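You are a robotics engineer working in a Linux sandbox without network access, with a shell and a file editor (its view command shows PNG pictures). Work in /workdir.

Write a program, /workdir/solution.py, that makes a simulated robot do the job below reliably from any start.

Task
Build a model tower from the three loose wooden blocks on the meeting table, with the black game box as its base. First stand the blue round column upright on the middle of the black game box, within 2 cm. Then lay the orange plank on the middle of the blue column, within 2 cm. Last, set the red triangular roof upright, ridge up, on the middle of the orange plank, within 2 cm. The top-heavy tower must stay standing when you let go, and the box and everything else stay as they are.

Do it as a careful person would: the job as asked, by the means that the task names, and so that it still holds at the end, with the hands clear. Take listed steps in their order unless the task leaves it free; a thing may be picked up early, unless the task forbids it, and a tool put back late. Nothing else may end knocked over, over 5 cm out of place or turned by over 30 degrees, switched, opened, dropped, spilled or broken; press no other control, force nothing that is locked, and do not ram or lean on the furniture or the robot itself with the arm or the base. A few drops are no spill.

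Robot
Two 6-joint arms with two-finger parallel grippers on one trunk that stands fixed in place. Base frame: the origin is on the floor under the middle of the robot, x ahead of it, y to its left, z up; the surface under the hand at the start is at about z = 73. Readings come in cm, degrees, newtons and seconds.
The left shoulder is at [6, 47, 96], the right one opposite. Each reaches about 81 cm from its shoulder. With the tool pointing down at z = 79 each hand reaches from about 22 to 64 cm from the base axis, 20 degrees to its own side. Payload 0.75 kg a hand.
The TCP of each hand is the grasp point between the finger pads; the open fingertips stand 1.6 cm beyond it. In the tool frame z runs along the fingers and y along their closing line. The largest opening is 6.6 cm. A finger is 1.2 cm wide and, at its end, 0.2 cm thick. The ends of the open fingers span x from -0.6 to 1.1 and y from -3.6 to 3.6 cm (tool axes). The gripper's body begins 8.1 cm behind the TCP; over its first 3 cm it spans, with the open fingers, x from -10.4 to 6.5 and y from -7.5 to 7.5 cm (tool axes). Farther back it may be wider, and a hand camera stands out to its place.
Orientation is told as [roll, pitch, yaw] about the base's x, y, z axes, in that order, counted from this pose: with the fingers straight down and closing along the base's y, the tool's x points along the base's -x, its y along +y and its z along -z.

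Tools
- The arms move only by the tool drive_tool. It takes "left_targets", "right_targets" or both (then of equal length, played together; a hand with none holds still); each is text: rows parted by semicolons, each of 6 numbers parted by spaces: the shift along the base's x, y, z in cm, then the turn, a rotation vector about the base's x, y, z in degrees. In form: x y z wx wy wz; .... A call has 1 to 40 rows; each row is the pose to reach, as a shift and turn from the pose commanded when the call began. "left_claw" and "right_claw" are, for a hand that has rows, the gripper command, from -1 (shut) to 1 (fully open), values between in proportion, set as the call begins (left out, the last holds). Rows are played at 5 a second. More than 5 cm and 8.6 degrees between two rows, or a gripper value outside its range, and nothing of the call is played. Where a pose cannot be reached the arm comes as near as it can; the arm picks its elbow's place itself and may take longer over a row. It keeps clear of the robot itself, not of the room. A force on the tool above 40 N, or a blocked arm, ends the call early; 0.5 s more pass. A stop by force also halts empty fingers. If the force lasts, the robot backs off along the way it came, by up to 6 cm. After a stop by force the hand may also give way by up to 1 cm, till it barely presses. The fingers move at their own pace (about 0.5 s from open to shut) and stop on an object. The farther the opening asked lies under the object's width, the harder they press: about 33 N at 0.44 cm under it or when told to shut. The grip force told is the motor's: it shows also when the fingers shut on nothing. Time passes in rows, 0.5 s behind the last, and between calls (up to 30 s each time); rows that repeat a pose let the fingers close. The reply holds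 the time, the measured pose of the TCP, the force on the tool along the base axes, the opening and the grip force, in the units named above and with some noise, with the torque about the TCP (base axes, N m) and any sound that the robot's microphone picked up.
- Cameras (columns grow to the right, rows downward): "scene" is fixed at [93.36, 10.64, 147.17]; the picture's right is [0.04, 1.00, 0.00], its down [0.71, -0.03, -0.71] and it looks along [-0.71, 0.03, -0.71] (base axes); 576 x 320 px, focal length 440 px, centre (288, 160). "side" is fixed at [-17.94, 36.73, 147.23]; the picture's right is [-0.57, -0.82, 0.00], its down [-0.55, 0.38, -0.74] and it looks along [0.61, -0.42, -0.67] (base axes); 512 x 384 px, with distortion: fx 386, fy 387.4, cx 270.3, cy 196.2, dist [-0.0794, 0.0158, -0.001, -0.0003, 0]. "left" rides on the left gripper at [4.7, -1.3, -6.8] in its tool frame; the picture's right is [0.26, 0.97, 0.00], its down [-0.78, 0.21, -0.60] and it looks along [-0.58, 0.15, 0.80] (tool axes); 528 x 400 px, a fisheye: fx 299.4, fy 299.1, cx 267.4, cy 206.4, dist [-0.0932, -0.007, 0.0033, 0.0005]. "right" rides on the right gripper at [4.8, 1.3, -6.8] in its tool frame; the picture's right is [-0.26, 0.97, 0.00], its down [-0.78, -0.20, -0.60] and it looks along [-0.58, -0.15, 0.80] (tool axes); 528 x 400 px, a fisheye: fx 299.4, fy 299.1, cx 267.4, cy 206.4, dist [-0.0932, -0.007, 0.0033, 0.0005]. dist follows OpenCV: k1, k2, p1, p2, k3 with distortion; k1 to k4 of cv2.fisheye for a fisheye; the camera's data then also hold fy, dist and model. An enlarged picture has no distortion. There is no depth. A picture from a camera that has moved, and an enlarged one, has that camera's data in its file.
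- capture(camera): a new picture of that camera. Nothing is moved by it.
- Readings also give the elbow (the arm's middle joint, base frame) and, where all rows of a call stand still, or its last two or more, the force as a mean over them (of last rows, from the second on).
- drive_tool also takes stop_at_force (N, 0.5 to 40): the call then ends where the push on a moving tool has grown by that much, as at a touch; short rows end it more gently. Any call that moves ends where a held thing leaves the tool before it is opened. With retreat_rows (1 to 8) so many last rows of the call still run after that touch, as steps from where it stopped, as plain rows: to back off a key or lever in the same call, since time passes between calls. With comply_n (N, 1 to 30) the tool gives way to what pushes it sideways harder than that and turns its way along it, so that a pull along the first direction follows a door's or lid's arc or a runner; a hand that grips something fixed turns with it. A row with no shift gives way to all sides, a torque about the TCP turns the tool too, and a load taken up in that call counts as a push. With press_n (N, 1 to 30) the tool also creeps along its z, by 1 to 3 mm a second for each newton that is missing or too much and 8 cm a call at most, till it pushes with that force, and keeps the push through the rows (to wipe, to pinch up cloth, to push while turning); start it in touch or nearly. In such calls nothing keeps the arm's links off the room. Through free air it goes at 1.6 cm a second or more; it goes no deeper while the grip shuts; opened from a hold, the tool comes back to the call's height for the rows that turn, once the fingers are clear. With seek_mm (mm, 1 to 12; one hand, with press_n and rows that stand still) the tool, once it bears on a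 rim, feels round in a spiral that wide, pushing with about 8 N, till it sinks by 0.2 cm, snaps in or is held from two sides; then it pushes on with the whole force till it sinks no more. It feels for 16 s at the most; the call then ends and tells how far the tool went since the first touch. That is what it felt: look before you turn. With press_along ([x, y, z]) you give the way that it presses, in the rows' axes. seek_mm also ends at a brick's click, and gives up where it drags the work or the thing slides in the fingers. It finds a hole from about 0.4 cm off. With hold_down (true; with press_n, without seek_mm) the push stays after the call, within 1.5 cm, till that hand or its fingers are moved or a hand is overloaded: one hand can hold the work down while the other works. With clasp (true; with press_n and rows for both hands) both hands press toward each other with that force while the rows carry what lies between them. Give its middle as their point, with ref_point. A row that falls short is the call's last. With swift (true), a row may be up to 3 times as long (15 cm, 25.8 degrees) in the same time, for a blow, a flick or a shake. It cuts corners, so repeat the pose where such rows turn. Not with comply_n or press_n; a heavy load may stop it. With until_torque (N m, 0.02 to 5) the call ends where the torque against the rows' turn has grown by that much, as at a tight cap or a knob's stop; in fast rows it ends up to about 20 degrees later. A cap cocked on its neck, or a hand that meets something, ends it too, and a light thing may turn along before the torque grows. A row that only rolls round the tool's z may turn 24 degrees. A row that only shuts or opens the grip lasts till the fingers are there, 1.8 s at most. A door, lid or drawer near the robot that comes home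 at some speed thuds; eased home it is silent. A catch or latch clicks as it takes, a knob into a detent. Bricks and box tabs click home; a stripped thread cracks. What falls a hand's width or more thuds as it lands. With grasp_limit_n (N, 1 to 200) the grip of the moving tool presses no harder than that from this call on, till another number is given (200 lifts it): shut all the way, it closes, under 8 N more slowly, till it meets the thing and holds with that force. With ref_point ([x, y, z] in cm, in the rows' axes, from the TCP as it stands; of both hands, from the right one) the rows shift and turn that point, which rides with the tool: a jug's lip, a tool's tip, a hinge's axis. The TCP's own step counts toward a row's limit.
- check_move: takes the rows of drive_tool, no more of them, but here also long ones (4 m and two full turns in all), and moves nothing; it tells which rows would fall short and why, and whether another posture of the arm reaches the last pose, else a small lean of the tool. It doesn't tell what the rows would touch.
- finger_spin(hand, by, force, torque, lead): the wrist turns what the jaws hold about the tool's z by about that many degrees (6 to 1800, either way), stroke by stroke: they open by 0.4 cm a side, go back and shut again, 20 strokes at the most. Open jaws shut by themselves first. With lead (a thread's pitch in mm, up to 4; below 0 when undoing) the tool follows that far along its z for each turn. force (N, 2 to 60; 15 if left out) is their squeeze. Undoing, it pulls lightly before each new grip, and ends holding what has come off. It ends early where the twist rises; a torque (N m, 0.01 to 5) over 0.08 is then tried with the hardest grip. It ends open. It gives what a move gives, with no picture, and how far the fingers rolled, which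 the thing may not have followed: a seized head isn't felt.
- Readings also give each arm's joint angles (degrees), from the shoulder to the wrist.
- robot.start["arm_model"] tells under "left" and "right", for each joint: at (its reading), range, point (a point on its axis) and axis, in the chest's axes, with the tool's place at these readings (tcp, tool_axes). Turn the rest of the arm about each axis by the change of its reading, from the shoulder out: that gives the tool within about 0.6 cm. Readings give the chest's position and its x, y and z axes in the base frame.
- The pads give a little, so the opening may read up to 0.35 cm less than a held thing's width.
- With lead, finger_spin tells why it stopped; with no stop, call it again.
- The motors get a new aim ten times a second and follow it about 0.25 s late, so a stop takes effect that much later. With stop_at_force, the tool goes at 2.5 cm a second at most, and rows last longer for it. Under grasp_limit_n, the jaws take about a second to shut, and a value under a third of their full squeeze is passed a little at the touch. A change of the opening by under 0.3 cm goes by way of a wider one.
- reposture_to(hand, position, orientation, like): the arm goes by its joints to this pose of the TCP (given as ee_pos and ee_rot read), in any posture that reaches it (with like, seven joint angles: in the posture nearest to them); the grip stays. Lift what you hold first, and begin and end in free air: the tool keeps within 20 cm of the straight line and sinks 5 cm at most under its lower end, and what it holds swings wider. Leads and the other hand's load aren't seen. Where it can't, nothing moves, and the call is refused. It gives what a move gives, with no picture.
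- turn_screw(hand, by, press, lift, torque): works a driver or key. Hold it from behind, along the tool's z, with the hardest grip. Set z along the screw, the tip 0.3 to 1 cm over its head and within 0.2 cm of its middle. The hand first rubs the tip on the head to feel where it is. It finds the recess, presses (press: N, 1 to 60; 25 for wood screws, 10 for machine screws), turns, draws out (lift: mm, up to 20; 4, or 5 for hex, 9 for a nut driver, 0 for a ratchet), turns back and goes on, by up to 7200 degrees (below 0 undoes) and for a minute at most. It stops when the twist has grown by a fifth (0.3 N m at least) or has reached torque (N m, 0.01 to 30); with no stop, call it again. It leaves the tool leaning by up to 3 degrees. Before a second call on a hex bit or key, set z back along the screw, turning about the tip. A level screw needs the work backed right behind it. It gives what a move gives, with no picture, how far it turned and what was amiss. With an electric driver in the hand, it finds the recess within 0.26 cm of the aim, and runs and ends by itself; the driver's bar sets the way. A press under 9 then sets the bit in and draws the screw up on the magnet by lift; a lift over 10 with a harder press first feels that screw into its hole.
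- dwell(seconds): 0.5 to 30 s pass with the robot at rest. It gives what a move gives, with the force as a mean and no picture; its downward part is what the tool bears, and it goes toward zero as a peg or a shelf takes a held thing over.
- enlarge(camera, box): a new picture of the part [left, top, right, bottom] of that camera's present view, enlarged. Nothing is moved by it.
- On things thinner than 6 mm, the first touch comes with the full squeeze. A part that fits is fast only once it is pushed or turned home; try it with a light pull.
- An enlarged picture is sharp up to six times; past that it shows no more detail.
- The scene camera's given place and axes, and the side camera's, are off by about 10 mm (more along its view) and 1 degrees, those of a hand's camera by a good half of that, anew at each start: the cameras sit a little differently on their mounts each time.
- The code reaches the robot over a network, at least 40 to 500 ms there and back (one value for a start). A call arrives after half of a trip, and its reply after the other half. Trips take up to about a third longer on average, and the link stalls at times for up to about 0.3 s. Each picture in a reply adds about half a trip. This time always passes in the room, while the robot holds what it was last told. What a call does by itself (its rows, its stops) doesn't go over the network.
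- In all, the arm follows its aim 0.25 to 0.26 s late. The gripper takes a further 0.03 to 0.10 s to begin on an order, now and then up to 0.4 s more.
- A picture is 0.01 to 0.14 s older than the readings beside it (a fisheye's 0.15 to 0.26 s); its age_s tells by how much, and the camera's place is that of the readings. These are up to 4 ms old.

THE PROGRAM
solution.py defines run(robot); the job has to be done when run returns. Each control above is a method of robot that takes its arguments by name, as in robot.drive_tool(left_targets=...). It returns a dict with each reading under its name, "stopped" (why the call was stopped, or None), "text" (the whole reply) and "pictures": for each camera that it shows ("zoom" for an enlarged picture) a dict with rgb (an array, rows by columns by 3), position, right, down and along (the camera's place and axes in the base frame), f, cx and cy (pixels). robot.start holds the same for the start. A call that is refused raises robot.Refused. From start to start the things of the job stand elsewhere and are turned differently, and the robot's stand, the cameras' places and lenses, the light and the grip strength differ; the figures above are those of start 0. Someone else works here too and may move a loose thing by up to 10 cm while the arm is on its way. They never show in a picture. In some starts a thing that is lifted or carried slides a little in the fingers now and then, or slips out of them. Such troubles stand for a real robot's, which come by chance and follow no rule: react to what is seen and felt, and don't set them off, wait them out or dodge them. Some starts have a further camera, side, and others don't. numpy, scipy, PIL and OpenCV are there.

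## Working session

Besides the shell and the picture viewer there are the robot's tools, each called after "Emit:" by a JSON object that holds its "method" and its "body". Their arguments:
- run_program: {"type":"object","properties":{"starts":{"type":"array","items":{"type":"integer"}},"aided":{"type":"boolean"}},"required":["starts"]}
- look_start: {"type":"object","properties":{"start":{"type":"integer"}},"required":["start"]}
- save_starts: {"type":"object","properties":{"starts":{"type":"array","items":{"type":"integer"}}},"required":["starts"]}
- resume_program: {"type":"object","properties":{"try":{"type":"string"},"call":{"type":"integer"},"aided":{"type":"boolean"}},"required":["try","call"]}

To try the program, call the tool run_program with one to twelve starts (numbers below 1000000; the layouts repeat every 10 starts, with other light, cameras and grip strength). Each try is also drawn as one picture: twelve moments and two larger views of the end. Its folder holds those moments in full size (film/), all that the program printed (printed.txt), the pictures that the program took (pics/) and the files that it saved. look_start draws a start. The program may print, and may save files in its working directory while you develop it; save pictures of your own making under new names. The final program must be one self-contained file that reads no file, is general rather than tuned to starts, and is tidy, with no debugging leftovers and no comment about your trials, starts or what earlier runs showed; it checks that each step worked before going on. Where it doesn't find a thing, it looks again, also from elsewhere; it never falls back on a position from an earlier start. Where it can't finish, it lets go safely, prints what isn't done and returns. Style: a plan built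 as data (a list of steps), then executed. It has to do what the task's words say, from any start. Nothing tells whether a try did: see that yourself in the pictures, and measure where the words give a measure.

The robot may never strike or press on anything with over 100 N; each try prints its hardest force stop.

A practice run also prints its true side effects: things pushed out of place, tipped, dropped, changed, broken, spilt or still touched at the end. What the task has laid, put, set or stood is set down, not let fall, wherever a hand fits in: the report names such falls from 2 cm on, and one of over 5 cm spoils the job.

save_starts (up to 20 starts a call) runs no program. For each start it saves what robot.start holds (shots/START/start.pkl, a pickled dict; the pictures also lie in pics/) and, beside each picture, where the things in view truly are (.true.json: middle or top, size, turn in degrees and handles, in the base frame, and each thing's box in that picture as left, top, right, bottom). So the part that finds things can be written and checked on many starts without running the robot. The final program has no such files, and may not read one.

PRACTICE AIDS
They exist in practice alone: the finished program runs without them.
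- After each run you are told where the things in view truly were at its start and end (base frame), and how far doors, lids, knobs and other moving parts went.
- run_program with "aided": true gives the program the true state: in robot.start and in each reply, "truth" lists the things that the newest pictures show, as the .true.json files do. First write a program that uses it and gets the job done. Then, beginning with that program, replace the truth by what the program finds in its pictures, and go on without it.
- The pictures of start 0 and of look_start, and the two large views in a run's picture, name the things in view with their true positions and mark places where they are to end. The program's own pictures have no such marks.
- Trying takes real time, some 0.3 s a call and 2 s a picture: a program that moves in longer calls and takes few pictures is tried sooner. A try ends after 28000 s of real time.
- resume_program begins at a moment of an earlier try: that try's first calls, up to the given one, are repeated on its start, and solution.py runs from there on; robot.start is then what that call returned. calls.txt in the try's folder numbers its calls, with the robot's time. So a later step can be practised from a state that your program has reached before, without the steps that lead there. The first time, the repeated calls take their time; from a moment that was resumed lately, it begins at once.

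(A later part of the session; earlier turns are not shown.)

```bash
cd /workdir; cat src/p6_arm.py src/p7_plan.py
```

```text
# ---------------------------------------------------------------- the arms

PINCH = np.array([0.35, 0.0, 1.1])      # where the fingertips grip, in the tool frame
WRIST = np.array([0.0, 0.0, -20.0])
ARM_LENGTH = 60.6                       # from the shoulder to the wrist
FULLY_OPEN = 6.6
SAG = 2.0                               # how far the tool trails below its command when it rises
LEADS = (-1.2, -1.2, -1, -4, -4, -4), (1.2, 1.2, 3, 4, 4, 4)    # least and most by which it trails at rest
STAND_OFF = pose([1.5, 0, -8.0])        # from a grip to where the hand looks at it, in the tool frame
HAND_BODY = np.vstack([cuboid((-3.5, 0, 3.5), np.linspace(-7.5, 7.5, 6), (-12, -8.1)),
                       cuboid((-10.4, -7), (-3, 0, 3), (-14, -11, -8.1)),
                       cuboid((3.5, 6.2), (-3, 0, 3), (-10, -6.7)),
                       cuboid((-3.5, 3.5), (-3.5, 0, 3.5), (-23, -19, -15.5))])
FINGER_BODY = np.array([[-0.14, 0.3, 1.63], [0.87, 0.3, 1.63], [-1.0, 0.3, -0.7], [1.3, 1.3, -0.7],
                        [-1.8, 0.5, -3.0], [1.8, 2.3, -3.0], [-3.0, 0.8, -5.5], [3.0, 3.1, -5.5]])


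def posture(shoulder, poses):
    """For poses of a tool: the arm's stretch, its angles and points of the forearm.

    The angles are the wrist's three, and the upper arm's over the level.
    """
    wrist, fingers = apply(poses, WRIST), poses[..., :3, 2]
    line, stretch = unit(wrist - shoulder), norm(wrist - shoulder)
    level = unit(np.cross(UP, line))
    bend = np.arccos(np.minimum(stretch / ARM_LENGTH, 1))[..., None]
    forearm = line * np.cos(bend) + np.cross(level, line) * np.sin(bend)
    hinge = unit(np.cross(forearm, fingers))
    angles = (angle_about(forearm, level, hinge), angle_about(hinge, forearm, fingers),
              angle_about(fingers, hinge, poses[..., :3, 1]), 90 - tilt_of(line) + np.degrees(bend[..., 0]))
    points = [wrist - back * forearm + 3 * (side * level - UP) for back in (5, 10, 15) for side in (-1, 1)]
    return stretch, angles, np.stack(points, -2)


def hand_pose(pinch, yaw, lean):
    """The tool's pose with the fingertips at a point, facing `yaw` and leaning forward by `lean`."""
    return pose(pinch, rot([0, 0, yaw]) @ rot([0, -lean, 0]) @ FINGERS_DOWN) @ pose(-PINCH)


def blend(start, end, shares, anchor=PINCH, spin=0.0):
    """Poses between two poses; the anchor goes straight, and `spin` adds a full turn either way."""
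    yaw = wrap(bearing(end[:3, 1]) - bearing(start[:3, 1])) + spin
    rest = turn_of(rot([0, 0, -yaw]) @ end[:3, :3] @ start[:3, :3].T)
    shares = np.asarray(shares, float)[:, None]
    axes = rot(shares * yaw * UP) @ rot(shares * rest) @ start[:3, :3]
    return pose((1 - shares) * apply(start, anchor) + shares * apply(end, anchor), axes) @ pose(-anchor)


def paced(path, stride, turn):
    """The path in even steps, no longer than `stride` cm and `turn` degrees."""
    steps = np.array([step_between(*pair) for pair in zip(path, path[1:])])
    ticks = np.r_[0, np.cumsum(np.maximum(norm(steps[:, :3]) / stride, norm(steps[:, 3:]) / turn) + 1e-6)]
    count = int(np.ceil(ticks[-1]))
    places = np.interp(np.linspace(0, ticks[-1], count + 1), ticks, np.arange(len(path)))
    starts = np.minimum(places.astype(int), len(steps) - 1)
    return np.array([moved(path[start], steps[start] * share)
                     for start, share in zip(starts, places - starts)])


class Errors:
    """How a tool lies against its reading: by a lasting part, and one that changes with the posture."""

    LASTING = (0.6, 0.6, 0.3, 2.0, 2.3, 1.2, 4.0)   # a shift; turns about the arm's axes and the tool's z
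    PASSING = (0.4, 0.4, 0.35, 1.1, 1.1, 1.1)
    MEMORY = 40.0                                   # the way over which the passing part is forgotten

    def __init__(self, shoulder):
        self.shoulder = shoulder
        self.unknown = doubt_of(self.LASTING + self.PASSING)
        self.values, self.covariance = np.zeros(len(self.unknown)), self.unknown

    def step(self, tool):
        return self._effect(tool) @ self.values

    def doubt(self, tool):
        return self._effect(tool) @ self.covariance @ self._effect(tool).T

    def learn(self, tool, correction, doubt):
        """Takes in a correction of the tool's pose, and the doubt that remains after it."""
        gain = self.covariance @ self._effect(tool).T @ np.linalg.inv(self.doubt(tool))
        self.values = self.values + gain @ correction
        self.covariance = self.covariance + gain @ (doubt - self.doubt(tool)) @ gain.T

    def fade(self, step):
        """Allows for a move of the tool."""
        way = 0.5 + norm(step[:3]) + 0.3 * norm(step[3:])
        kept = np.repeat([1, np.exp(-way / self.MEMORY)], [len(self.LASTING), len(self.PASSING)])
        self.values = kept * self.values
        self.covariance = np.outer(kept, kept) * self.covariance + (1 - kept ** 2) * self.unknown

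    def _effect(self, tool):
        ahead = unit((apply(tool, WRIST) - self.shoulder) * [1, 1, 0])
        axes = np.array([ahead, np.cross(UP, ahead), UP, tool[:3, 2]])
        turns = np.hstack([np.radians(np.cross(axes, 12 * tool[:3, 2])), axes])
        return np.hstack([np.eye(6, 3), turns.T, np.eye(6)])


class Hand:
    """One arm with its gripper and camera. Its poses are true ones, as far as pictures have told."""

    def __init__(self, robot, side):
        self.robot, self.side = robot, side
        self.sign = 1 if side == "left" else -1
        self.shoulder = np.array([6.0, 47.0 * self.sign, 96.0])
        self.errors = Errors(self.shoulder)
        self.lead = np.zeros(6)         # of the command against the reading
        self.load = None                # the block that it holds
        self.hold = None                # that block's pose in the tool frame
        self.parked = False
        self.reading = np.eye(4)
        self._read(robot.start)
        self.last_view = None
        self.mount = None
        self.mounts = []                # the camera's place as judged from pictures of the open fingers

    @property
    def pose(self):
        return moved(self.reading, self.errors.step(self.reading))

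    @property
    def doubt(self):
        return self.errors.doubt(self.reading)

    @property
    def play(self):
        """How far the tool may lie beside where it is believed to."""
        return np.sqrt(np.trace(self.doubt[:2, :2]))

    def learn(self, view):
        """Takes in where a view of its camera has shown the tool to be."""
        correction = step_between(self.reading, view.carrier) - self.errors.step(self.reading)
        self.errors.learn(self.reading, correction, view.doubt)

    def calibrate(self, picture):
        told = inverse(self.reading) @ told_pose(picture)
        mount, support = fit_mount(picture, told, self.opening)
        self.mounts.append((step_between(told, mount), support ** 8))
        steps, weights = zip(*self.mounts)
        self.mount = moved(told, np.average(steps, 0, np.add(weights, 1e-6)))

    def capture(self):
        self._read(self.robot.dwell(seconds=0.5))
        self._check_load()
        return self.robot.capture(camera=self.side)["pictures"][self.side]

    def view(self, picture, screens):
        view = self.last_view = View(picture, self.pose, self.doubt, self.mount)
        view.screens, view.held = screens, (self.load, self.hold) if self.load else None
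        Fingers(self.opening).cover(view)
        return view

    def follow(self, path):
        """Moves along a path through free air, and comes to rest on or a little above its end."""
        path = paced(path, *((1.6, 5.0) if self.load else (2.5, 7.0)))
        start = moved(self.reading, self.lead)
        leads = np.outer(np.linspace(1, 0, len(path)), self.lead * [1, 1, 0, 1, 1, 1]) + [0, 0, SAG, 0, 0, 0]
        commands = [moved(self._as_read(frame), lead) for frame, lead in zip(path, leads)]
        for first in range(0, len(commands), 24):
            batch = commands[first:first + 24]
            self._drive([step_between(start, command) for command in batch])
            start = batch[-1]
            if norm(self.reading[:3, 3] - start[:3, 3]) > 5:
                raise Trouble(f"the {self.side} arm fell short of its path")

    def ease(self, goal, stride=1.0, tolerance=0.15, tries=3):
        """Closes in on a pose in short steps, each corrected by the readings, unless it has sunk past it."""
        count = int(np.ceil(norm(apply(goal, PINCH) - apply(self.pose, PINCH)) / stride + 1e-6))
        shares = np.minimum(np.arange(count + tries) + 1, count) / count
        for index, stage in enumerate(blend(self.pose, goal, shares)):
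            miss = step_between(self.reading, self._as_read(stage))
            if index >= count and (miss[2] > 0.3 or norm(miss[:3]) < tolerance and norm(miss[3:]) < 1.2):
                break
            if norm(miss[:3]) > stride + 5:
                raise Trouble(f"the {self.side} arm does not follow")
            rows = int(max(norm(miss[:3]) / 1.0, norm(miss[3:]) / 3.0)) + 1
            self._drive([miss * (row + 1) / rows for row in range(rows)])

    def touch_down(self, gap, patience=1.0):
        """Sinks till the held block is felt to rest, and says whether it does.

        Friction holds the arm up as well, so before the gap is closed the command has to go on
        in vain by as much as `patience`.
        """
        floor, pressed = self.reading[2, 3] - gap, 0.0
        while self.reading[2, 3] > floor - 1.4:
            height = self.reading[2, 3]
            step = np.clip(height - floor - 0.1, 0.2, 0.4)
            self._drive([np.r_[-step * UP, 0, 0, 0]])
            sunk = height - self.reading[2, 3]
            pressed = pressed + step - sunk if sunk < step / 2 else 0.0
            if pressed > (patience if self.reading[2, 3] > floor + 0.15 else 0.1):
                if pressed > 0.45:
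                    self._drive([np.r_[(pressed - 0.2) * UP, 0, 0, 0]])
                return True
        return False

    def back_off(self):
        self.follow(np.array([self.pose, self.pose @ STAND_OFF]))

    def shut(self):
        self._drive(np.zeros((5, 6)), claw=-1)

    def take_up(self, block, frame):
        """Notes that it holds a block that lay in this pose; the fingers have squared and centred it."""
        hold = inverse(self.pose) @ frame
        across = hold[:3, 1] * np.sign(hold[1, 1] or 1)
        turn = unit(np.cross(across, [0, 1, 0])) * np.degrees(np.arccos(min(across[1], 1)))
        middle = apply(hold, block.middle) * [1, 0, 1]
        self.load, self.hold = block, pose(middle, rot(turn) @ hold[:3, :3]) @ pose(-block.middle)

    def release(self):
        self.load = self.hold = None
        self._drive(np.zeros((4, 6)), claw=1)

    def _as_read(self, true_pose):
        return moved(true_pose, -self.errors.step(true_pose))

    def _drive(self, rows, claw=None, **order):
        command = moved(moved(self.reading, self.lead), rows[-1])
        order[f"{self.side}_targets"] = "; ".join(" ".join(f"{value:.3f}" for value in row) for row in rows)
        if claw is not None:
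            order[f"{self.side}_claw"] = claw
        self.parked = False
        try:
            reply = self.robot.drive_tool(**order)
        except self.robot.Refused as refusal:
            raise Trouble(f"a move was refused: {refusal}") from refusal
        self._read(reply)
        self.lead = np.zeros(6) if reply["stopped"] else np.clip(step_between(self.reading, command), *LEADS)
        self._check_load()
        if reply["stopped"]:
            raise Trouble(f"the {self.side} arm was stopped: {reply['stopped']}")

    def _check_load(self):
        if self.load and self.opening < 1.5:
            lost, self.load, self.hold = self.load, None, None
            raise Dropped(lost, self.pose[:3, 3])

    def _read(self, reply):
        turn = Rotation.from_euler("xyz", reply[f"{self.side}_ee_rot"], degrees=True).as_matrix()
        before, self.reading = self.reading, pose(reply[f"{self.side}_ee_pos"], turn @ FINGERS_DOWN)
        self.errors.fade(step_between(before, self.reading))
        self.opening = float(reply[f"{self.side}_grip_width"])


# ---------------------------------------------------------------- choosing grips and paths

UNFIT = 100.0                           # the cost of anything that can't be done
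RELAY_COST = 4.0                        # of putting a block down on the way and gripping it anew
AWKWARD = 16.0                          # the cost beyond which a block is rather swung round first
HOVER = 4.0                             # how high over its place a block is first held


def excess(value, fine, limit, weight):
    """A cost that grows from nothing at `fine` to `weight` at `limit`, past which it is unfit."""
    share = np.maximum((value - fine) / (limit - fine), 0)
    return weight * share ** 2 + UNFIT * (share > 1)


@dataclass
class Leg:
    """One stage of a block's way to the tower."""
    deed: str                   # to "carry" it, to "swing" it or to "tip over" it
    hand: Hand
    block: Block
    grip: np.ndarray            # the tool in the block's frame as the deed begins
    spot: np.ndarray            # a pose on the table to bring it into, if any
    cost: float
    stroke: np.ndarray = None   # the shifts through which a finger pushes it


class Planner:
    """Weighs poses of a hand by the arm's reach and by their distance from things."""

    def __init__(self, hands, poses, room):
        self.hands, self.poses, self.room = hands, poses, room
        self.unrest = 0.0               # chance in the costs, so that what has failed is tried otherwise
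        self.dice = np.random.default_rng(0)

    def cost(self, hand, tools, aside=None, most_danger=np.inf):
        """The cost of each pose of the tool. `aside` is a block that the fingers are meant to reach."""
        stretch, (roll, pitch, twist, lift), forearm = posture(hand.shoulder, tools)
        cost = (excess(stretch, 53.5, 59.5, 4.3) + excess(stretch, 58.3, 59.5, 6) + excess(stretch, 32, 26, 2)
                + excess(abs(roll), 45, 100, 2) + excess(pitch, 30, 14, 2) + excess(pitch, 105, 120, 2)
                + excess(abs(twist), 40, 168, 0.8) + excess(lift, 15, 9.2, 5))
        chosen = cost < UNFIT
        tools = tools[chosen]
        fingers = FINGER_BODY + [0, FULLY_OPEN / 2, 0]
        fingers = apply(tools, np.vstack([fingers, fingers * [1, -1, 1]]))
        body = apply(tools, HAND_BODY)
        extra = excess(self._gap(body, aside), 3.5, 0.8, 2) + excess(self._gap(fingers, aside), 1.5, 0.1, 1.2)
        danger = self.room.danger_at(np.concatenate([fingers, body], -2)).max(-1)
        extra += 12 * danger ** 1.5 + UNFIT * (danger > most_danger)
        extra += 3 * self.room.danger_at(forearm[chosen]).max(-1) ** 1.5
        cost[chosen] += extra
        return cost

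    def _gap(self, points, aside=None):
        gap = points[..., 2].min(-1) - TABLE_Z + 0.3        # the fingertips may just reach the table
        for block, frame in self.poses.items():
            if block is not aside:
                gap = np.minimum(gap, block.gap(frame, points).min(-1))
        return gap

    def approach_cost(self, hand, tools, block, putting):
        """The cost of taking a block at each pose of the tool, or of putting it down there."""
        cost = np.full(tools.shape[:-2], 3 * UNFIT)
        lean = tilt_of(-tools[..., :3, 2])
        possible = (lean < 56) & (abs(tools[..., 2, 1]) < 0.2)
        tools = tools[possible]
        stages = [tools, tools @ STAND_OFF] + [moved(tools, HOVER * UP)] * putting
        costs = np.array([self.cost(hand, stage, block, 0.85) for stage in stages])
        cost[possible] = 0.6 * costs[0] + 0.4 * costs.max(0) + 0.6 * (lean[possible] / 45) ** 4
        return cost

    def places(self, block, base):
        """The poses of a block on the middle of its base, and the cost of each."""
        middle = apply(self.poses[base], [0, 0, base.height])
        yaws = np.arange(0, 360, 10.0)
        frames = pose(middle, rot(np.outer(yaws + bearing(self.poses[base][:3, 0]), UP)))
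        cost = 1.0 * np.sin(np.radians(yaws)) ** 2 * (base is PLANK)
        return (frames @ block.flips[:, None]).reshape(-1, 4, 4), np.tile(cost, len(block.flips))

    @staticmethod
    def grips(block):
        """Grips across the block's width at every lean, and their costs; square and central is best."""
        skews = [0] if block.round else [0, -12, 12, -22, 22, -32, 32]
        grips, costs = [], []
        for (along, height), skew, lean in product(block.pinches, skews, np.arange(-180, 180, 7.5)):
            if skew == 0 or abs(lean) < 56:
                slant = np.sin(np.radians(2 * lean))        # leaning fingers need more room
                pinch = [along, 0.6 * slant * np.sin(np.radians(skew)), height + 0.2 * abs(slant)]
                grips.append(hand_pose(pinch, skew, lean))
                costs.append(0.8 * along + 0.4 * (skew != 0) + abs(skew) / 9)
        return np.array(grips), np.array(costs)

    def next_leg(self, block, base):
        """The best next thing to do with a block to get it onto its base; with no base, out of the way."""
        legs = self._nudges(block) if block.on_side(self.poses[block]) else self._carries(block, base)
        if block is PLANK and all(leg.cost > AWKWARD for leg in legs):
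            legs += self._swings(block)
        if not any(leg.cost < UNFIT for leg in legs):
            raise Trouble(f"neither hand can get at the {block.name} and take it to its place")
        return min(legs, key=lambda leg: leg.cost)

    def _carries(self, block, base):
        """The carry to the tower; and those to spots of the table, if that may make the rest much easier."""
        grips, grip_cost = self.grips(block)
        takes = self._costs(block, self.poses[block], grips, False) + grip_cost
        legs, puts = [], np.zeros((len(self.hands), len(grips)))
        if base:
            frames, frame_cost = self.places(block, base)
            puts = np.array([self.approach_cost(hand, frames[:, None] @ grips, block, True)
                             for hand in self.hands])
            puts = (puts + frame_cost[:, None]).min(1) + 1.5 * abs(apply(grips, PINCH)[:, 0])
            legs.append(self._leg("carry", block, grips, takes + puts[:, None]))
        if takes.min() < UNFIT and all(leg.cost > RELAY_COST + 1 for leg in legs):
            for spot, tilts in self._table_poses(block):
                level = self._costs(block, spot, grips, True).min(1)
                onward = (level + grip_cost + puts).min() + RELAY_COST
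                legs.append(self._leg("carry", block, grips, takes + level[:, None] + onward, spot))
                for tilt in tilts:
                    tilted = block.tilted(spot, tilt)
                    there = self._costs(block, tilted, grips, True).min(1) + abs(tilt) / 10
                    legs.append(self._leg("carry", block, grips, takes + there[:, None] + onward, tilted))
                    puts = np.minimum(puts, there + onward)
        return legs

    def _swings(self, block):
        """The ways to turn a flat block so that it can be gripped: an open finger pushes one end round."""
        frame, (grips, grip_cost) = self.poses[block], self.grips(block)
        stances = list(product((25, 35, 50), (1, -1), (0, 15, 30, 38, 45, 52)))
        legs = []
        for end, sense in product((0, 180), (-1, 1)) if frame[2, 2] > 0.9 else ():
            facing = pose(axes=rot(end * UP))
            finger, pivot = apply(facing, [[block.low[0] - 1.3, -0.7 * sense, 1.5], [3, 9 * sense, 0]])
            way = frame @ pose(pivot, rot(np.outer(range(0, 41, 4), sense * UP))) @ pose(-pivot)
            gaps = np.min([other.gap(there, apply(way, block.cores)).min(-1)
                           for other, there in self.poses.items() if other is not block], 0)
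            if gaps.min() > 0 and self.room.on_table(apply(way[-1], block.corners)).all():
                stroke = apply(way, finger) - apply(frame, finger)
                touches = np.array([pose(finger, rot((end - sense * slant) * UP))
                                    @ hand_pose([FULLY_OPEN / 2, 0, 0], 90 * sense * flip, lean * flip)
                                    for slant, flip, lean in stances])
                tools = np.array([moved(frame @ touches, shift) for shift in stroke[::5]])
                costs = np.array([self.approach_cost(hand, tools, block, False).max(0) for hand in self.hands])
                costs += (self._costs(block, way[-1], grips, False) + grip_cost).min() + RELAY_COST
                costs += excess(gaps.min(), 3, 0, 2) + [(slant < 30) for slant, *_ in stances]
                legs.append(replace(self._leg("swing", block, touches, costs[:, None], way[-1]), stroke=stroke))
        return legs

    def _nudges(self, block):
        """Where an open finger stands ready to push a block that lies on its side over onto its foot."""
        beside = pose([0, 1.2, block.height + 0.8 - FULLY_OPEN / 2], rot([-90, 0, 0]))
        grips = beside @ [hand_pose(np.zeros(3), *turn) for turn in product((0, 180), range(-45, 46, 15))]
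        return [self._leg("tip over", block, grips, self._costs(block, self.poses[block], grips, False))]

    def _costs(self, block, frame, grips, putting):
        """The costs by hand, by pose that looks like this one, and by grip."""
        tools = block.alike(frame)[:, None] @ grips
        return np.array([self.approach_cost(hand, tools, block, putting) for hand in self.hands])

    def _leg(self, deed, block, grips, costs, spot=None):
        costs = self._stirred(costs)
        side, source, choice = np.unravel_index(np.argmin(costs), costs.shape)
        grip = block.alike(np.eye(4))[source] @ grips[choice]
        return Leg(deed, self.hands[side], block, grip, spot, costs.min())

    def _table_poses(self, block):
        """Poses to put a block down in on the way, each with the tilts from which it may settle into it.

        A tumbled block may have to be turned farther than a wrist allows in one go.
        """
        frame = self.poses[block]
        spots = self.room.spots({other: there for other, there in self.poses.items() if other is not block})
        reach = np.max([norm(spots - hand.shoulder) for hand in self.hands], 0)
        spots = spots[np.argsort(reach + 0.3 * norm(spots - frame[:3, 3]))[:60]]
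        yaws = [0] if block.round else range(0, 180, 30)
        if abs(frame[2, 2]) > 0.9:
            return [(block.resting(0, spot, yaw), []) for spot in spots[::2] for yaw in yaws]
        tilts = [] if block.round else [-60, -40, 40, 60]
        return [(block.resting(rest, spot, yaw), [] if rest else tilts)
                for rest in (0, 1) for spot in spots[::6] for yaw in (range(0, 360, 45) if rest else yaws)]

    def aside(self, block, near):
        """Steady poses for a block that is only to be put down on the table, and the cost of each."""
        choices = product(range(len(block.rests)), self.room.spots(self.poses)[::3], range(0, 360, 30))
        frames = np.array([block.resting(*choice) for choice in choices]).reshape(-1, 4, 4)
        frames = frames[apply(frames, block.middle)[:, 2] < TABLE_Z + 3]
        cost = 0.05 * norm(frames[:, :2, 3] - near[:2]) + 5.0 * (frames[:, 2, 2] < 0.9)
        return (frames @ block.flips[:, None]).reshape(-1, 4, 4), np.tile(cost, len(block.flips))

    def best_place(self, hand, frames, frame_cost=0.0):
        """Of the poses for the block in the hand, the handiest; None if none can be reached."""
        tools = frames @ inverse(hand.hold)
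        yaw = wrap(bearing(tools[:, :3, 1]) - bearing(hand.pose[:3, 1]))
        cost = self.approach_cost(hand, tools, hand.load, True) + frame_cost + 0.3 * abs(yaw) / 180
        return frames[np.argmin(self._stirred(cost))] if np.any(cost < UNFIT) else None

    def vantage(self, hand, base, tool):
        """A pose beside this one from which the hand's camera sees a base past the held block."""
        side = unit(tool[:3, 1] * [1, 1, 0])
        stands = np.array([moved(tool, across * side + ahead * np.cross(side, UP))
                           for across in (-9, -6, 6, 9) for ahead in (-3, 0, 3, 6)])
        view, shown = copy(hand.last_view), []
        for view.carrier in stands:
            shown.append(base.looks(view, self.poses[base])[0])
        way = norm(stands[:, :3, 3] - hand.pose[:3, 3])
        return stands[np.argmin(self._stirred(self.cost(hand, stands) - 4 * np.array(shown) + 0.03 * way))]

    def _stirred(self, cost):
        return cost + self.unrest * self.dice.random(cost.shape)

    def route(self, hand, goal):
        """The best path to a pose: up or back, across at some height, straight or in a bow, and down."""
        start, shares = hand.pose, np.linspace(0, 1, 25)
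        side = np.cross(UP, unit(goal[:3, 3] - start[:3, 3]))
        heights = np.arange(min(apply(start, PINCH)[2], apply(goal, PINCH)[2]), 104, 2.5)
        paths = []
        for back, spin, anchor in product((0, 6), (0, 360, -360), (PINCH, WRIST)):
            direct = blend(start @ pose(-back * UP), goal, shares, anchor, spin)
            if abs(np.diff(posture(hand.shoulder, direct)[1][2])).max() > 180:
                continue
            for bow, height in product((0, -7, 7, -14, 14), heights if len(heights) else [0]):
                across = direct.copy()
                across[:, :3, 3] += bow * np.outer(np.sin(np.pi * shares), side)
                across[:, 2, 3] += np.maximum(0, height - apply(across, PINCH)[:, 2])
                across = self._within_reach(hand, across)
                paths.append(np.concatenate([blend(start, direct[0], [0, 0.5]),
                                             blend(direct[0], across[0], [0, 0.33, 0.67]),
                                             across, blend(across[-1], goal, [0.33, 0.67, 1])]))
        if not paths:
            raise Trouble(f"the {hand.side} wrist can't turn that far")
        paths = np.array(paths)
        cost = self.cost(hand, paths)
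        front = apply(paths, [PINCH + [0, 3.5, 0.5], PINCH + [0, -3.5, 0.5]])
        if hand.load:
            front = apply(paths @ hand.hold, hand.load.cores[::len(hand.load.cores) // 30])
            cost += 12 * self.room.danger_at(front).max(-1) ** 1.5
        cost += excess(self._gap(front), 3.5, -0.5, 8)
        travelled = np.cumsum(norm(np.diff(apply(paths, [PINCH, WRIST]), axis=1)).mean(-1), -1)
        steps = np.diff(travelled, prepend=0)
        set_out = np.logical_or.accumulate(cost[:, 1:] < UNFIT, -1) & (travelled > 3) | (travelled > 10)
        amid = set_out & (travelled < travelled[:, -1:] - 3)
        total = 0.04 * np.sum((cost[:, 1:] + 0.6) * steps, -1) + 0.3 * np.max(cost[:, 1:] * amid, -1)
        best = np.argmin(total)
        if np.max(cost[best, 1:] * amid[best]) >= UNFIT:
            raise Trouble(f"there is no free path for the {hand.side} hand")
        return paths[best]

    @staticmethod
    def _within_reach(hand, tools):
        line = apply(tools, WRIST) - hand.shoulder
        pulled = tools.copy()
        pulled[:, :2, 3] -= np.maximum(0, norm(line) - 58.0)[:, None] * unit(line[:, :2])
        return pulled
```

```bash
cd /workdir; cat src/p8_job.py; cat src/exp_swing.py; cat src/exp_slide.py
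```

```text
# ---------------------------------------------------------------- looking

CAMERA_SLACK = (0.7, 0.7, 0.7, 0.6, 0.6, 0.6)       # of a fixed camera's told place
FIT_SLACK = (0.15, 0.15, 0.15, 0.5, 0.5, 0.5)       # between fits of different things in one picture
HOLD_SLACK = np.array([0.8, 0.3, 0.8, 4.0, 15.0, 10.0])
# how a held block may have slid ahead and down, and swung between the fingers; the plainest first
SLIPS = sorted(product((0, -0.9, 0.9), (0, 0.9, 1.8, 2.7, -0.9), (0, -20, 20, -40, 40)), key=np.count_nonzero)


class Scene:
    """What is known of the things on the table, and the ways to look at them."""

    def __init__(self, robot, hands):
        self.robot, self.hands = robot, hands
        self.poses = {PLATE: np.eye(4)}     # of all that is known and in no hand
        self.room = Room()
        self.cameras = {name: (told_pose(picture), doubt_of(CAMERA_SLACK))
                        for name, picture in robot.start["pictures"].items() if name not in ("left", "right")}
        self.clues = {block: Clues() for block in LOOSE}

    def survey(self, pictures=None):
        """Looks for the box and the blocks with all cameras."""
        views = self._fixed_views(pictures)
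        for hand in self.hands:
            picture = pictures[hand.side] if pictures else hand.capture()
            if len(hand.mounts) < 3 and hand.opening > FULLY_OPEN - 0.2:
                hand.calibrate(picture)
            views[hand.side] = hand.view(picture, self.poses)
        self._locate_box(views)
        if BOX not in self.poses:
            return
        for hand in self.hands:
            hand.learn(views[hand.side])
        for view in views.values():
            view.doubt = doubt_of(FIRM)
        for block in reversed(LOOSE):
            if not any(hand.load is block for hand in self.hands) and not self.bears_load(block):
                believed = self.poses.pop(block, None)
                tops = [self.top_of(base) for base in (COLUMN, PLANK) if base in self.poses]
                frame = find_block(list(views.values()), block, self.poses[BOX], tops, believed,
                                   self.clues[block])
                if frame is not None:
                    self.poses[block] = frame
        for view in views.values():
            self.room.add(view)

    def look(self, hand):
        """A view of a hand's camera, which also tells how the hand lies and how it holds its load."""
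        picture = hand.capture()
        if hand.load:
            self._find_load(hand, picture)
        view = hand.view(picture, self.poses)
        in_view = len(LID.edges(view, self.poses[BOX], 3).points)
        aligned = align(view, self.poses[BOX]) if in_view >= 30 else None
        if aligned is None and in_view >= 80:
            aligned = self._locate_box({**self._fixed_views(), hand.side: view})[hand.side]
        hand.learn(aligned or view)
        return aligned or view

    def inspect(self, hand, block):
        """Takes a close look at a block, and says whether it lies about where it was believed to."""
        view = self.look(hand)
        view.doubt = view.doubt + doubt_of(FIT_SLACK)
        believed = self.poses[block]
        sighting = sight(view, block, [believed], 0.7)
        if sighting.credit < 0.7:
            turns = [0] if block.stands_round(believed) else [0, -12, 12, -24, 24]
            wider = sight(view, block, [moved(believed, [0, 0, 0, 0, 0, turn]) for turn in turns], 2.8)
            sighting = max(sighting, wider, key=lambda each: each.credit)
        if sighting.credit < 0.45:
            return False
        self.poses[block], self.clues[block].last_place = sighting.pose, sighting.pose[:3, 3]
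        hand.learn(sighting.view)
        return True

    def top_of(self, block):
        """The middle of a block's top."""
        frame = self.poses[block]
        return np.r_[apply(frame, block.middle)[:2], apply(frame, block.corners)[:, 2].max()]

    def offset(self, block, base):
        """How far a block stands from the middle of a base; infinite unless it is upright on it."""
        if block not in self.poses or base not in self.poses:
            return np.inf
        miss = self.poses[block][:3, 3] - self.top_of(base)
        upright = tilt_of(self.poses[block][:3, 2]) < 10 and abs(miss[2]) < 0.5
        return norm(miss[:2]) if upright else np.inf

    def bears_load(self, block):
        return any(self.offset(other, block) < 3 for other in LOOSE)

    def _fixed_views(self, pictures=None):
        views = {name: View((pictures or self.robot.capture(camera=name)["pictures"])[name], *camera)
                 for name, camera in self.cameras.items()}
        for view in views.values():
            view.screens = self.poses
        return views

    def _locate_box(self, views):
        """Takes the box to be where the surest views show it, and corrects the views' places by it."""
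        believed = self.poses.get(BOX)
        lids = {name: lid for name, view in views.items() if (lid := find_lid(view, believed))}
        if lids:
            first = next(iter(lids.values())).pose
            weights = [1 / np.trace(lid.doubt[:2, :2]) for lid in lids.values()]
            steps = [step_between(first, lid.pose) for lid in lids.values()]
            seen, margin = moved(first, np.average(steps, 0, weights)), 0.7 + 4 / np.sqrt(sum(weights))
            if believed is None:
                self.poses[BOX] = seen
            elif norm(apply(seen, BOX.corners) - apply(believed, BOX.corners)).max() > margin:
                print("The box has been moved.")
                for block, frame in self.poses.items():
                    if block is not PLATE and frame[2, 3] > LID_Z - 0.5:
                        self.poses[block] = seen @ inverse(believed) @ frame
        for name, view in views.items() if BOX in self.poses else ():
            lid = lids.get(name)
            start = self.poses[BOX] @ inverse(lid.pose) @ lid.view.carrier if lid else None
            views[name] = align(view, self.poses[BOX], start) or view
        self.cameras = {name: (views[name].carrier, views[name].doubt) for name in self.cameras}
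        return views

    def _find_load(self, hand, picture):
        """Fits the held block, which may have slid or swung between the fingers."""
        block, view = hand.load, View(picture, np.eye(4), mount=hand.mount)
        Fingers(hand.opening).cover(view)
        view.screens = {BOX: inverse(hand.pose) @ self.poses[BOX]}
        believed = hand.hold @ pose(block.middle)

        def merit(result):
            change = step_between(believed, result.pose)
            surprise = min(12, 8 * norm(change[:3]) + 0.5 * norm(change[3:]))
            return 100 * result.found / (result.sought + 20) - surprise

        best = fit(view, Centred(block), believed, HOLD_SLACK / 8, narrowing(8))
        down = -hand.pose[2, :3] * [1, 0, 1]
        for ahead, drop, swing in SLIPS:
            slide = ahead * np.cross([0, 1, 0], down) + drop * down
            start = pose(PINCH + slide, rot([0, swing, 0])) @ pose(-PINCH) @ believed
            best = max(best, fit(view, Centred(block), start, HOLD_SLACK, narrowing(30, 6)), key=merit)
            if best.support > 0.85:
                break
        if best.support < 0.4:
            raise Trouble(f"the {block.name} can't be made out between the fingers")
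        hand.hold = best.pose @ pose(-block.middle)


class Centred:
    """A block with its frame in its middle."""

    def __init__(self, block):
        self.block = block

    def edges(self, view, frame, reach):
        return self.block.edges(view, frame @ pose(-self.block.middle), reach)


# ---------------------------------------------------------------- the job

@dataclass(frozen=True)
class Step:
    text: str
    block: Block
    base: Block


PLAN = [Step("stand the blue column on the middle of the black game box", COLUMN, BOX),
        Step("lay the orange plank on the middle of the blue column", PLANK, COLUMN),
        Step("set the red roof, ridge up, on the middle of the orange plank", ROOF, PLANK)]
MOST_ACTIONS = 100
# where a hand looks from when a thing isn't found: fingertips, facing and lean, as for the left hand
LOOKOUTS = [((33, 20, 99), -25, 0), ((33, 14, 97), -70, -25),
            ((36, 26, 99), 15, -15), ((42, 14, 97), -20, 20)]


class Builder:
    """Carries out the steps of a plan."""

    def __init__(self, robot, plan):
        self.plan = plan
        self.hands = [Hand(robot, "left"), Hand(robot, "right")]
        self.scene = Scene(robot, self.hands)
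        self.poses = self.scene.poses
        self.planner = Planner(self.hands, self.poses, self.scene.room)
        self.setbacks = 0                   # troubles since the last grip
        self.look_due = False               # whether all has to be looked over before the next grip
        self.scene.survey(robot.start["pictures"])

    def work(self):
        """Acts till all steps are seen to be done, or till it is of no more use."""
        troubles = Counter()
        for _ in range(MOST_ACTIONS):
            steps = self.open_steps()
            if not steps and not self.look_due:
                return
            try:
                self.act(steps[0] if steps else None)
            except Trouble as trouble:
                print(f"Trouble: {trouble}.")
                troubles[str(trouble)] += 1
                if isinstance(trouble, Dropped):
                    self.scene.clues[trouble.block].last_place = trouble.place
                if troubles[str(trouble)] == trouble.most_repeats:
                    return
                self.setbacks, self.look_due = self.setbacks + 1, True
                self.planner.unrest = 3.0 * (troubles[str(trouble)] - 1) / trouble.most_repeats

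    def finish(self):
        """Lets go safely of whatever is still held, and takes the hands away."""
        for hand in self.hands:
            with suppress(Trouble):
                self.let_go(hand)
        with suppress(Trouble):
            self.withdraw()

    def open_steps(self):
        """The steps from the first on whose block does not stand well on its base."""
        for index, step in enumerate(self.plan):
            if self.scene.offset(step.block, step.base) > (1.6 if self.scene.bears_load(step.block) else 1.0):
                return self.plan[index:]
        return []

    def act(self, step):
        """Does the next thing toward a step: it sets a block down, looks round, or fetches a block."""
        hand = next((hand for hand in self.hands if hand.load), None)
        if hand:
            if hand.load is not step.block or self.setbacks >= 3 or not self.stack(hand, step.base):
                self.let_go(hand)
        elif self.look_due:
            self.look_round()
        elif BOX not in self.poses or step.block not in self.poses:
            self.seek(step.block if BOX in self.poses else BOX)
        elif stray := self._stray(step):
            self.fetch(stray, None)
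        else:
            self.fetch(step.block, step.base)

    def look_round(self):
        self.withdraw()
        self.scene.survey()
        self.look_due = False

    def seek(self, thing):
        """Looks for a thing from ever more places."""
        for ((x, y, z), yaw, lean), hand in product(LOOKOUTS, self.hands):
            goal = hand_pose([x, y * hand.sign, z], yaw * hand.sign, lean)
            if BOX not in self.poses or self.planner.cost(hand, goal[None])[0] < 2:
                self.travel(hand, goal)
                self.scene.survey()
            if thing in self.poses:
                return
        raise Hopeless(f"the {thing.name} is nowhere to be seen")

    def fetch(self, block, base):
        """Takes a block up for its base, or brings it into a pose from which that can be done."""
        leg = self.planner.next_leg(block, base)
        if self.reach(leg):
            {"carry": self.carry, "swing": self.swing, "tip over": self.tip_over}[leg.deed](leg)

    def reach(self, leg):
        """Brings the open fingers round a block; False if it lies so that a new plan is needed."""
        hand, block = leg.hand, leg.block
        planned = self.poses[block]
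        self.travel(hand, planned @ leg.grip @ STAND_OFF)
        for turn, height in enumerate((3.0, 0.0, 0.0, 0.0)):
            found = self.scene.inspect(hand, block)
            change = step_between(planned, self.poses[block])
            if not found or norm(change[:3]) > 2.5 or norm(change[3:]) > 15:
                if turn:
                    hand.back_off()
                if found:
                    return False
                self.scene.clues[block].decoys.append(self.poses[block][:3, 3])
                raise Trouble(f"the {block.name} is not where it was seen")
            goal = moved(self.poses[block] @ leg.grip, height * UP)
            if not height and norm(apply(goal, PINCH) - apply(hand.pose, PINCH)) < 0.35:
                break
            hand.ease(goal)
        return True

    def carry(self, leg):
        """Grips a block, checks by the opening and by a look that it is held, and takes it to its spot."""
        hand, block = leg.hand, leg.block
        hand.shut()
        if not block.width - 0.7 < hand.opening < 6.2:
            hand.release()
            hand.back_off()
            raise Trouble(f"the fingers did not close on the {block.name}")
        hand.take_up(block, self.poses.pop(block))
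        self.setbacks = 0
        self.scene.look(hand)
        if leg.spot is not None:
            self.put_on_table(hand, block.alike(leg.spot))

    def swing(self, leg):
        """Pushes one end of a block round with the finger that is next to it, and checks that it turned."""
        hand, block = leg.hand, leg.block
        frame, self.poses[block] = self.poses[block], leg.spot
        for shift in leg.stroke[1:]:
            hand.ease(moved(frame @ leg.grip, shift), tries=0)
        hand.back_off()
        self.look_round()
        if block in self.poses and abs(self.poses[block][:3, 0] @ frame[:3, 1]) < 0.2:
            raise Trouble(f"the {block.name} did not swing round")

    def tip_over(self, leg):
        """Pushes the top of a block with the finger that is next to it, till it settles on its foot."""
        hand, block = leg.hand, leg.block
        frame = self.poses.pop(block)
        beyond = apply(inverse(frame) @ hand.pose, PINCH)[2] - block.height / 2
        hand.follow(np.array([hand.pose, moved(hand.pose, 4.0 * np.sign(beyond) * frame[:3, 2] + 1.5 * UP)]))
        hand.back_off()
        self.look_round()
        if block in self.poses and block.on_side(self.poses[block]):
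            raise Trouble(f"the {block.name} did not tip over")

    def stack(self, hand, base):
        """Sets the held block on the middle of a base; False if the hand can't get there."""
        frame = self.planner.best_place(hand, *self.planner.places(hand.load, base))
        if frame is None:
            return False
        stood = self.poses[base]
        if base is not BOX:
            self.travel(hand, self.planner.vantage(hand, base, moved(frame @ inverse(hand.hold), HOVER * UP)))
            if not self.scene.inspect(hand, base):
                self.scene.survey()
            if base not in self.poses or norm((self.poses[base] - stood)[:3, 3]) > 0.5 + hand.play:
                raise Trouble(f"the {base.name} is no longer where it was put")
            self.poses[base] = stood
        self.put(hand, base, inverse(stood) @ frame)
        self.look_due |= not self.open_steps()
        return True

    def put_on_table(self, hand, frames, frame_cost=0.0):
        frame = self.planner.best_place(hand, frames, frame_cost)
        if frame is None:
            raise Trouble(f"there is no place to put the {hand.load.name} down")
        self.put(hand, PLATE, frame)

    def let_go(self, hand):
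        """Puts a hand's load on a free spot of the table; failing that, on whatever is under it."""
        if hand.load:
            with suppress(Trouble):
                self.put_on_table(hand, *self.planner.aside(hand.load, hand.pose[:3, 3]))
        if hand.load:
            self.look_due = True
            gap = apply(hand.pose @ hand.hold, hand.load.corners)[:, 2].min() - TABLE_Z
            if not hand.touch_down(gap, 3.2):
                hand.follow(np.array([hand.pose, moved(hand.pose, 2 * HOVER * UP)]))
                raise Trouble(f"there is nothing under the {hand.load.name}")
            hand.release()
            hand.back_off()

    def put(self, hand, base, place):
        """Sets the held block down in a pose that is given in the frame of a base, and checks on it."""
        block = hand.load
        self.travel(hand, moved(self.poses[base] @ place @ inverse(hand.hold), HOVER * UP))
        gap = self._steer(hand, base, place)
        if gap is None or not hand.touch_down(gap):
            hand.follow(np.array([hand.pose, moved(hand.pose, HOVER * UP)]))
            raise Trouble(f"the {block.name} could not be brought onto its place")
        landed, level = hand.pose @ hand.hold, apply(self.poses[base] @ place, block.corners)[:, 2].min()
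        self.poses[block] = block.settled(landed, level)
        hand.release()
        hand.back_off()
        self.look_due |= not self.scene.inspect(hand, block)

    def _steer(self, hand, base, place):
        """Brings the held block close over its place, and tells the gap left; None if that fails."""
        block = hand.load
        for turn in range(7):
            self.scene.look(hand)
            frame, now = self.poses[base] @ place, hand.pose @ hand.hold
            miss = norm((apply(frame, block.middle) - apply(now, block.middle))[:2])
            gap = apply(now, block.corners)[:, 2].min() - apply(frame, block.corners)[:, 2].min()
            tilt = tilt_of(now[:3, :3] @ frame[2, :3])
            unsure = base is not PLATE and hand.play > 0.5
            if unsure or miss > 3 or tilt > 15 or (gap < 0.2 and miss > 0.6):
                return None
            if gap < 0.9 and (gap < 0.2 or miss < 0.25 + 0.05 * turn and tilt < 2 + 0.5 * turn):
                return gap
            height = 1.5 if gap > 2.2 or miss > 1 or tilt > 6 else min(gap, 0.6)
            hand.ease(moved(frame @ inverse(hand.hold), height * UP))
        return None

    def _stray(self, step):
        """The topmost of the blocks of later steps that lie in the way of the tower."""
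        later = [each.block for each in self.plan[self.plan.index(step) + 1:] if each.block in self.poses]
        strays = [block for block in later if norm(self.poses[block][:2, 3] - self.poses[BOX][:2, 3]) < 8
                  or self.scene.offset(block, step.block) < 3]
        return max(strays, key=lambda block: self.scene.top_of(block)[2], default=None)

    def travel(self, hand, goal):
        for other in self.hands:
            if other is not hand:
                self.park(other)
        hand.follow(self.planner.route(hand, goal))

    def park(self, hand):
        if not hand.parked and not hand.load:
            if hand.opening < FULLY_OPEN - 0.3:
                hand.release()
            stands = np.array([hand_pose([25, y * hand.sign, 101], -55 * hand.sign, 0) for y in (38, 34, 30)])
            stand = stands[np.argmin(self.planner.cost(hand, stands) + [0, 0.5, 1])]
            hand.follow(self.planner.route(hand, stand))
            hand.parked = True

    def withdraw(self):
        for hand in self.hands:
            self.park(hand)


def run(robot):
    builder = Builder(robot, PLAN)
    try:
        builder.work()
    except (ArithmeticError, LookupError, ValueError) as error:
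        print(f"Trouble: {error!r}.")
    builder.finish()
    for step in builder.open_steps():
        print(f"Not done: {step.text}.")

# ================================================================ practice: swings of the plank
def truth(robot):
    t = [t for t in robot.capture(camera='scene')['truth'] if t['name'] == 'toy plank'][0]
    return pose([*t['centre'][:2], t['centre'][2] - 1], rot([0, 0, t['yaw']]))
class Resumed:
    def __init__(s, r):
        s._r = r; s.Refused = r.Refused
        pics = {c: r.capture(camera=c)['pictures'][c] for c in CAMS}
        s.start = {**r.dwell(seconds=0.5), 'pictures': pics}
    def __getattr__(s, k): return getattr(s._r, k)
def force(robot):
    b = Builder(Resumed(robot), PLAN); h = b.hands[0]
    for heading, radius, length, offset, lean in TRIALS:
        try:
            if b.look_due: b.look_round()
            f = b.poses[PLANK]; best = []
            for end, sense, flip in product((0, 180), (-1, 1), (1, -1)):
                facing = pose(axes=rot(end * UP)); finger = np.array([-5.3, -offset * sense, 1.35])
                pivot = finger * [1, 1, 0] + radius * np.array([np.sin(np.radians(heading)), sense * np.cos(np.radians(heading)), 0])
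                finger, pivot = apply(facing, [finger, pivot])
                way = f @ pose(pivot, rot(np.outer(np.degrees(np.arange(0, length, .9) / radius), sense * UP))) @ pose(-pivot)
                grip = pose(finger, rot((end - sense * 35) * UP)) @ hand_pose([3.3, 0, 0], 90 * sense * flip, lean * flip)
                stroke = apply(way, finger) - apply(f, finger)
                cost = b.planner.approach_cost(h, np.array([moved(f @ grip, s) for s in stroke[::3]]), PLANK, False).max()
                gap = min(o.gap(g, apply(way, PLANK.cores)).min() for o, g in b.poses.items() if o is not PLANK)
                best.append((cost + excess(gap, 6, 1, 5) + .5 * norm(way[-1][:2, 3] - [57, 24]), Leg('swing', h, PLANK, grip, way[-1], 0, stroke), end, sense))
            cost, leg, end, sense = min(best, key=lambda x: x[0])
            print('TRIAL', heading, radius, length, offset, lean, round(cost, 1), _desc(h, f @ leg.grip))
            if cost > 100: continue
            if not b.reach(leg): print('no reach'); continue
            t0 = truth(robot); f = b.poses[PLANK]; F = f @ pose(axes=rot(end * UP)); T0 = t0 if t0[:3, 0] @ F[:3, 0] > 0 else t0 @ pose(axes=rot(180 * UP))
            for shift in leg.stroke[1:]:
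                h.ease(moved(f @ leg.grip, shift), tries=0); t = truth(robot); s = step_between(t0, t)
                A = apply(inverse(F) @ h.pose, PINCH) - 3.3 * rot(-sense * 35 * UP)[:, 0]
                print('   finger', A * [1, sense, 1], 'plank', (s[:3] @ T0[:3, :3]) * [1, sense, 1], round(s[5] * sense))
            robot.capture(camera='left')
            h.back_off(); b.poses[PLANK] = leg.spot; b.look_due = True
        except Trouble as t: print('trouble', t); b.look_due = True
_run = force

# ================================================================ practice: drags of the plank, from a resumed moment
class Resumed:
    def __init__(s, r):
        s._r = r; s.Refused = r.Refused
        pics = {c: r.capture(camera=c)['pictures'][c] for c in ('scene', 'side', 'left', 'right')}
        s.start = {**r.dwell(seconds=0.5), 'pictures': pics}
    def __getattr__(s, k): return getattr(s._r, k)
def truth(robot):
    t = [t for t in robot.capture(camera='scene')['truth'] if t['name'] == 'toy plank']
    return t and (t[0]['centre'], t[0]['yaw'])
def force(robot):
    b = Builder(Resumed(robot), PLAN); h = b.hands[0]
    for hand in b.hands: hand.parked = True
    for yaw, lean, along, press, shift in TRIALS:
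        try:
            b.look_round(); f = b.poses[PLANK]
            tool = hand_pose(apply(f, [along, 0, 4.5]), yaw, lean)
            print('TRIAL', yaw, lean, along, press, _desc(h, tool), truth(robot))
            leg = Leg('slide', h, PLANK, inverse(f) @ tool, None, 0)
            if not b.reach(leg): print('no reach'); continue
            h.shut()
            h._drive(np.zeros((12, 6)), press_n=press, press_along=[0, 0, -1]); r = LOG[-1][3]
            print('  down', apply(h.pose, PINCH), r['left_ft_force'], r['left_joint angles'], r['stopped'], 'short' in r['text'])
            h._drive(np.outer(np.clip(np.arange(-1, 25) / 24, 0, 1), np.r_[shift, 0, 0, 0, 0]), press_n=press, press_along=[0, 0, -1]); r = LOG[-1][3]
            print('  wiped', apply(h.pose, PINCH), r['left_ft_force'], r['left_joint angles'], r['stopped'], 'short' in r['text'], truth(robot))
            robot.capture(camera='left')
            h._drive(np.outer(range(2, 9, 2), np.r_[UP, 0, 0, 0])); h.lead[2] = SAG
        except Trouble as t: print('trouble', t)
_run = force
```

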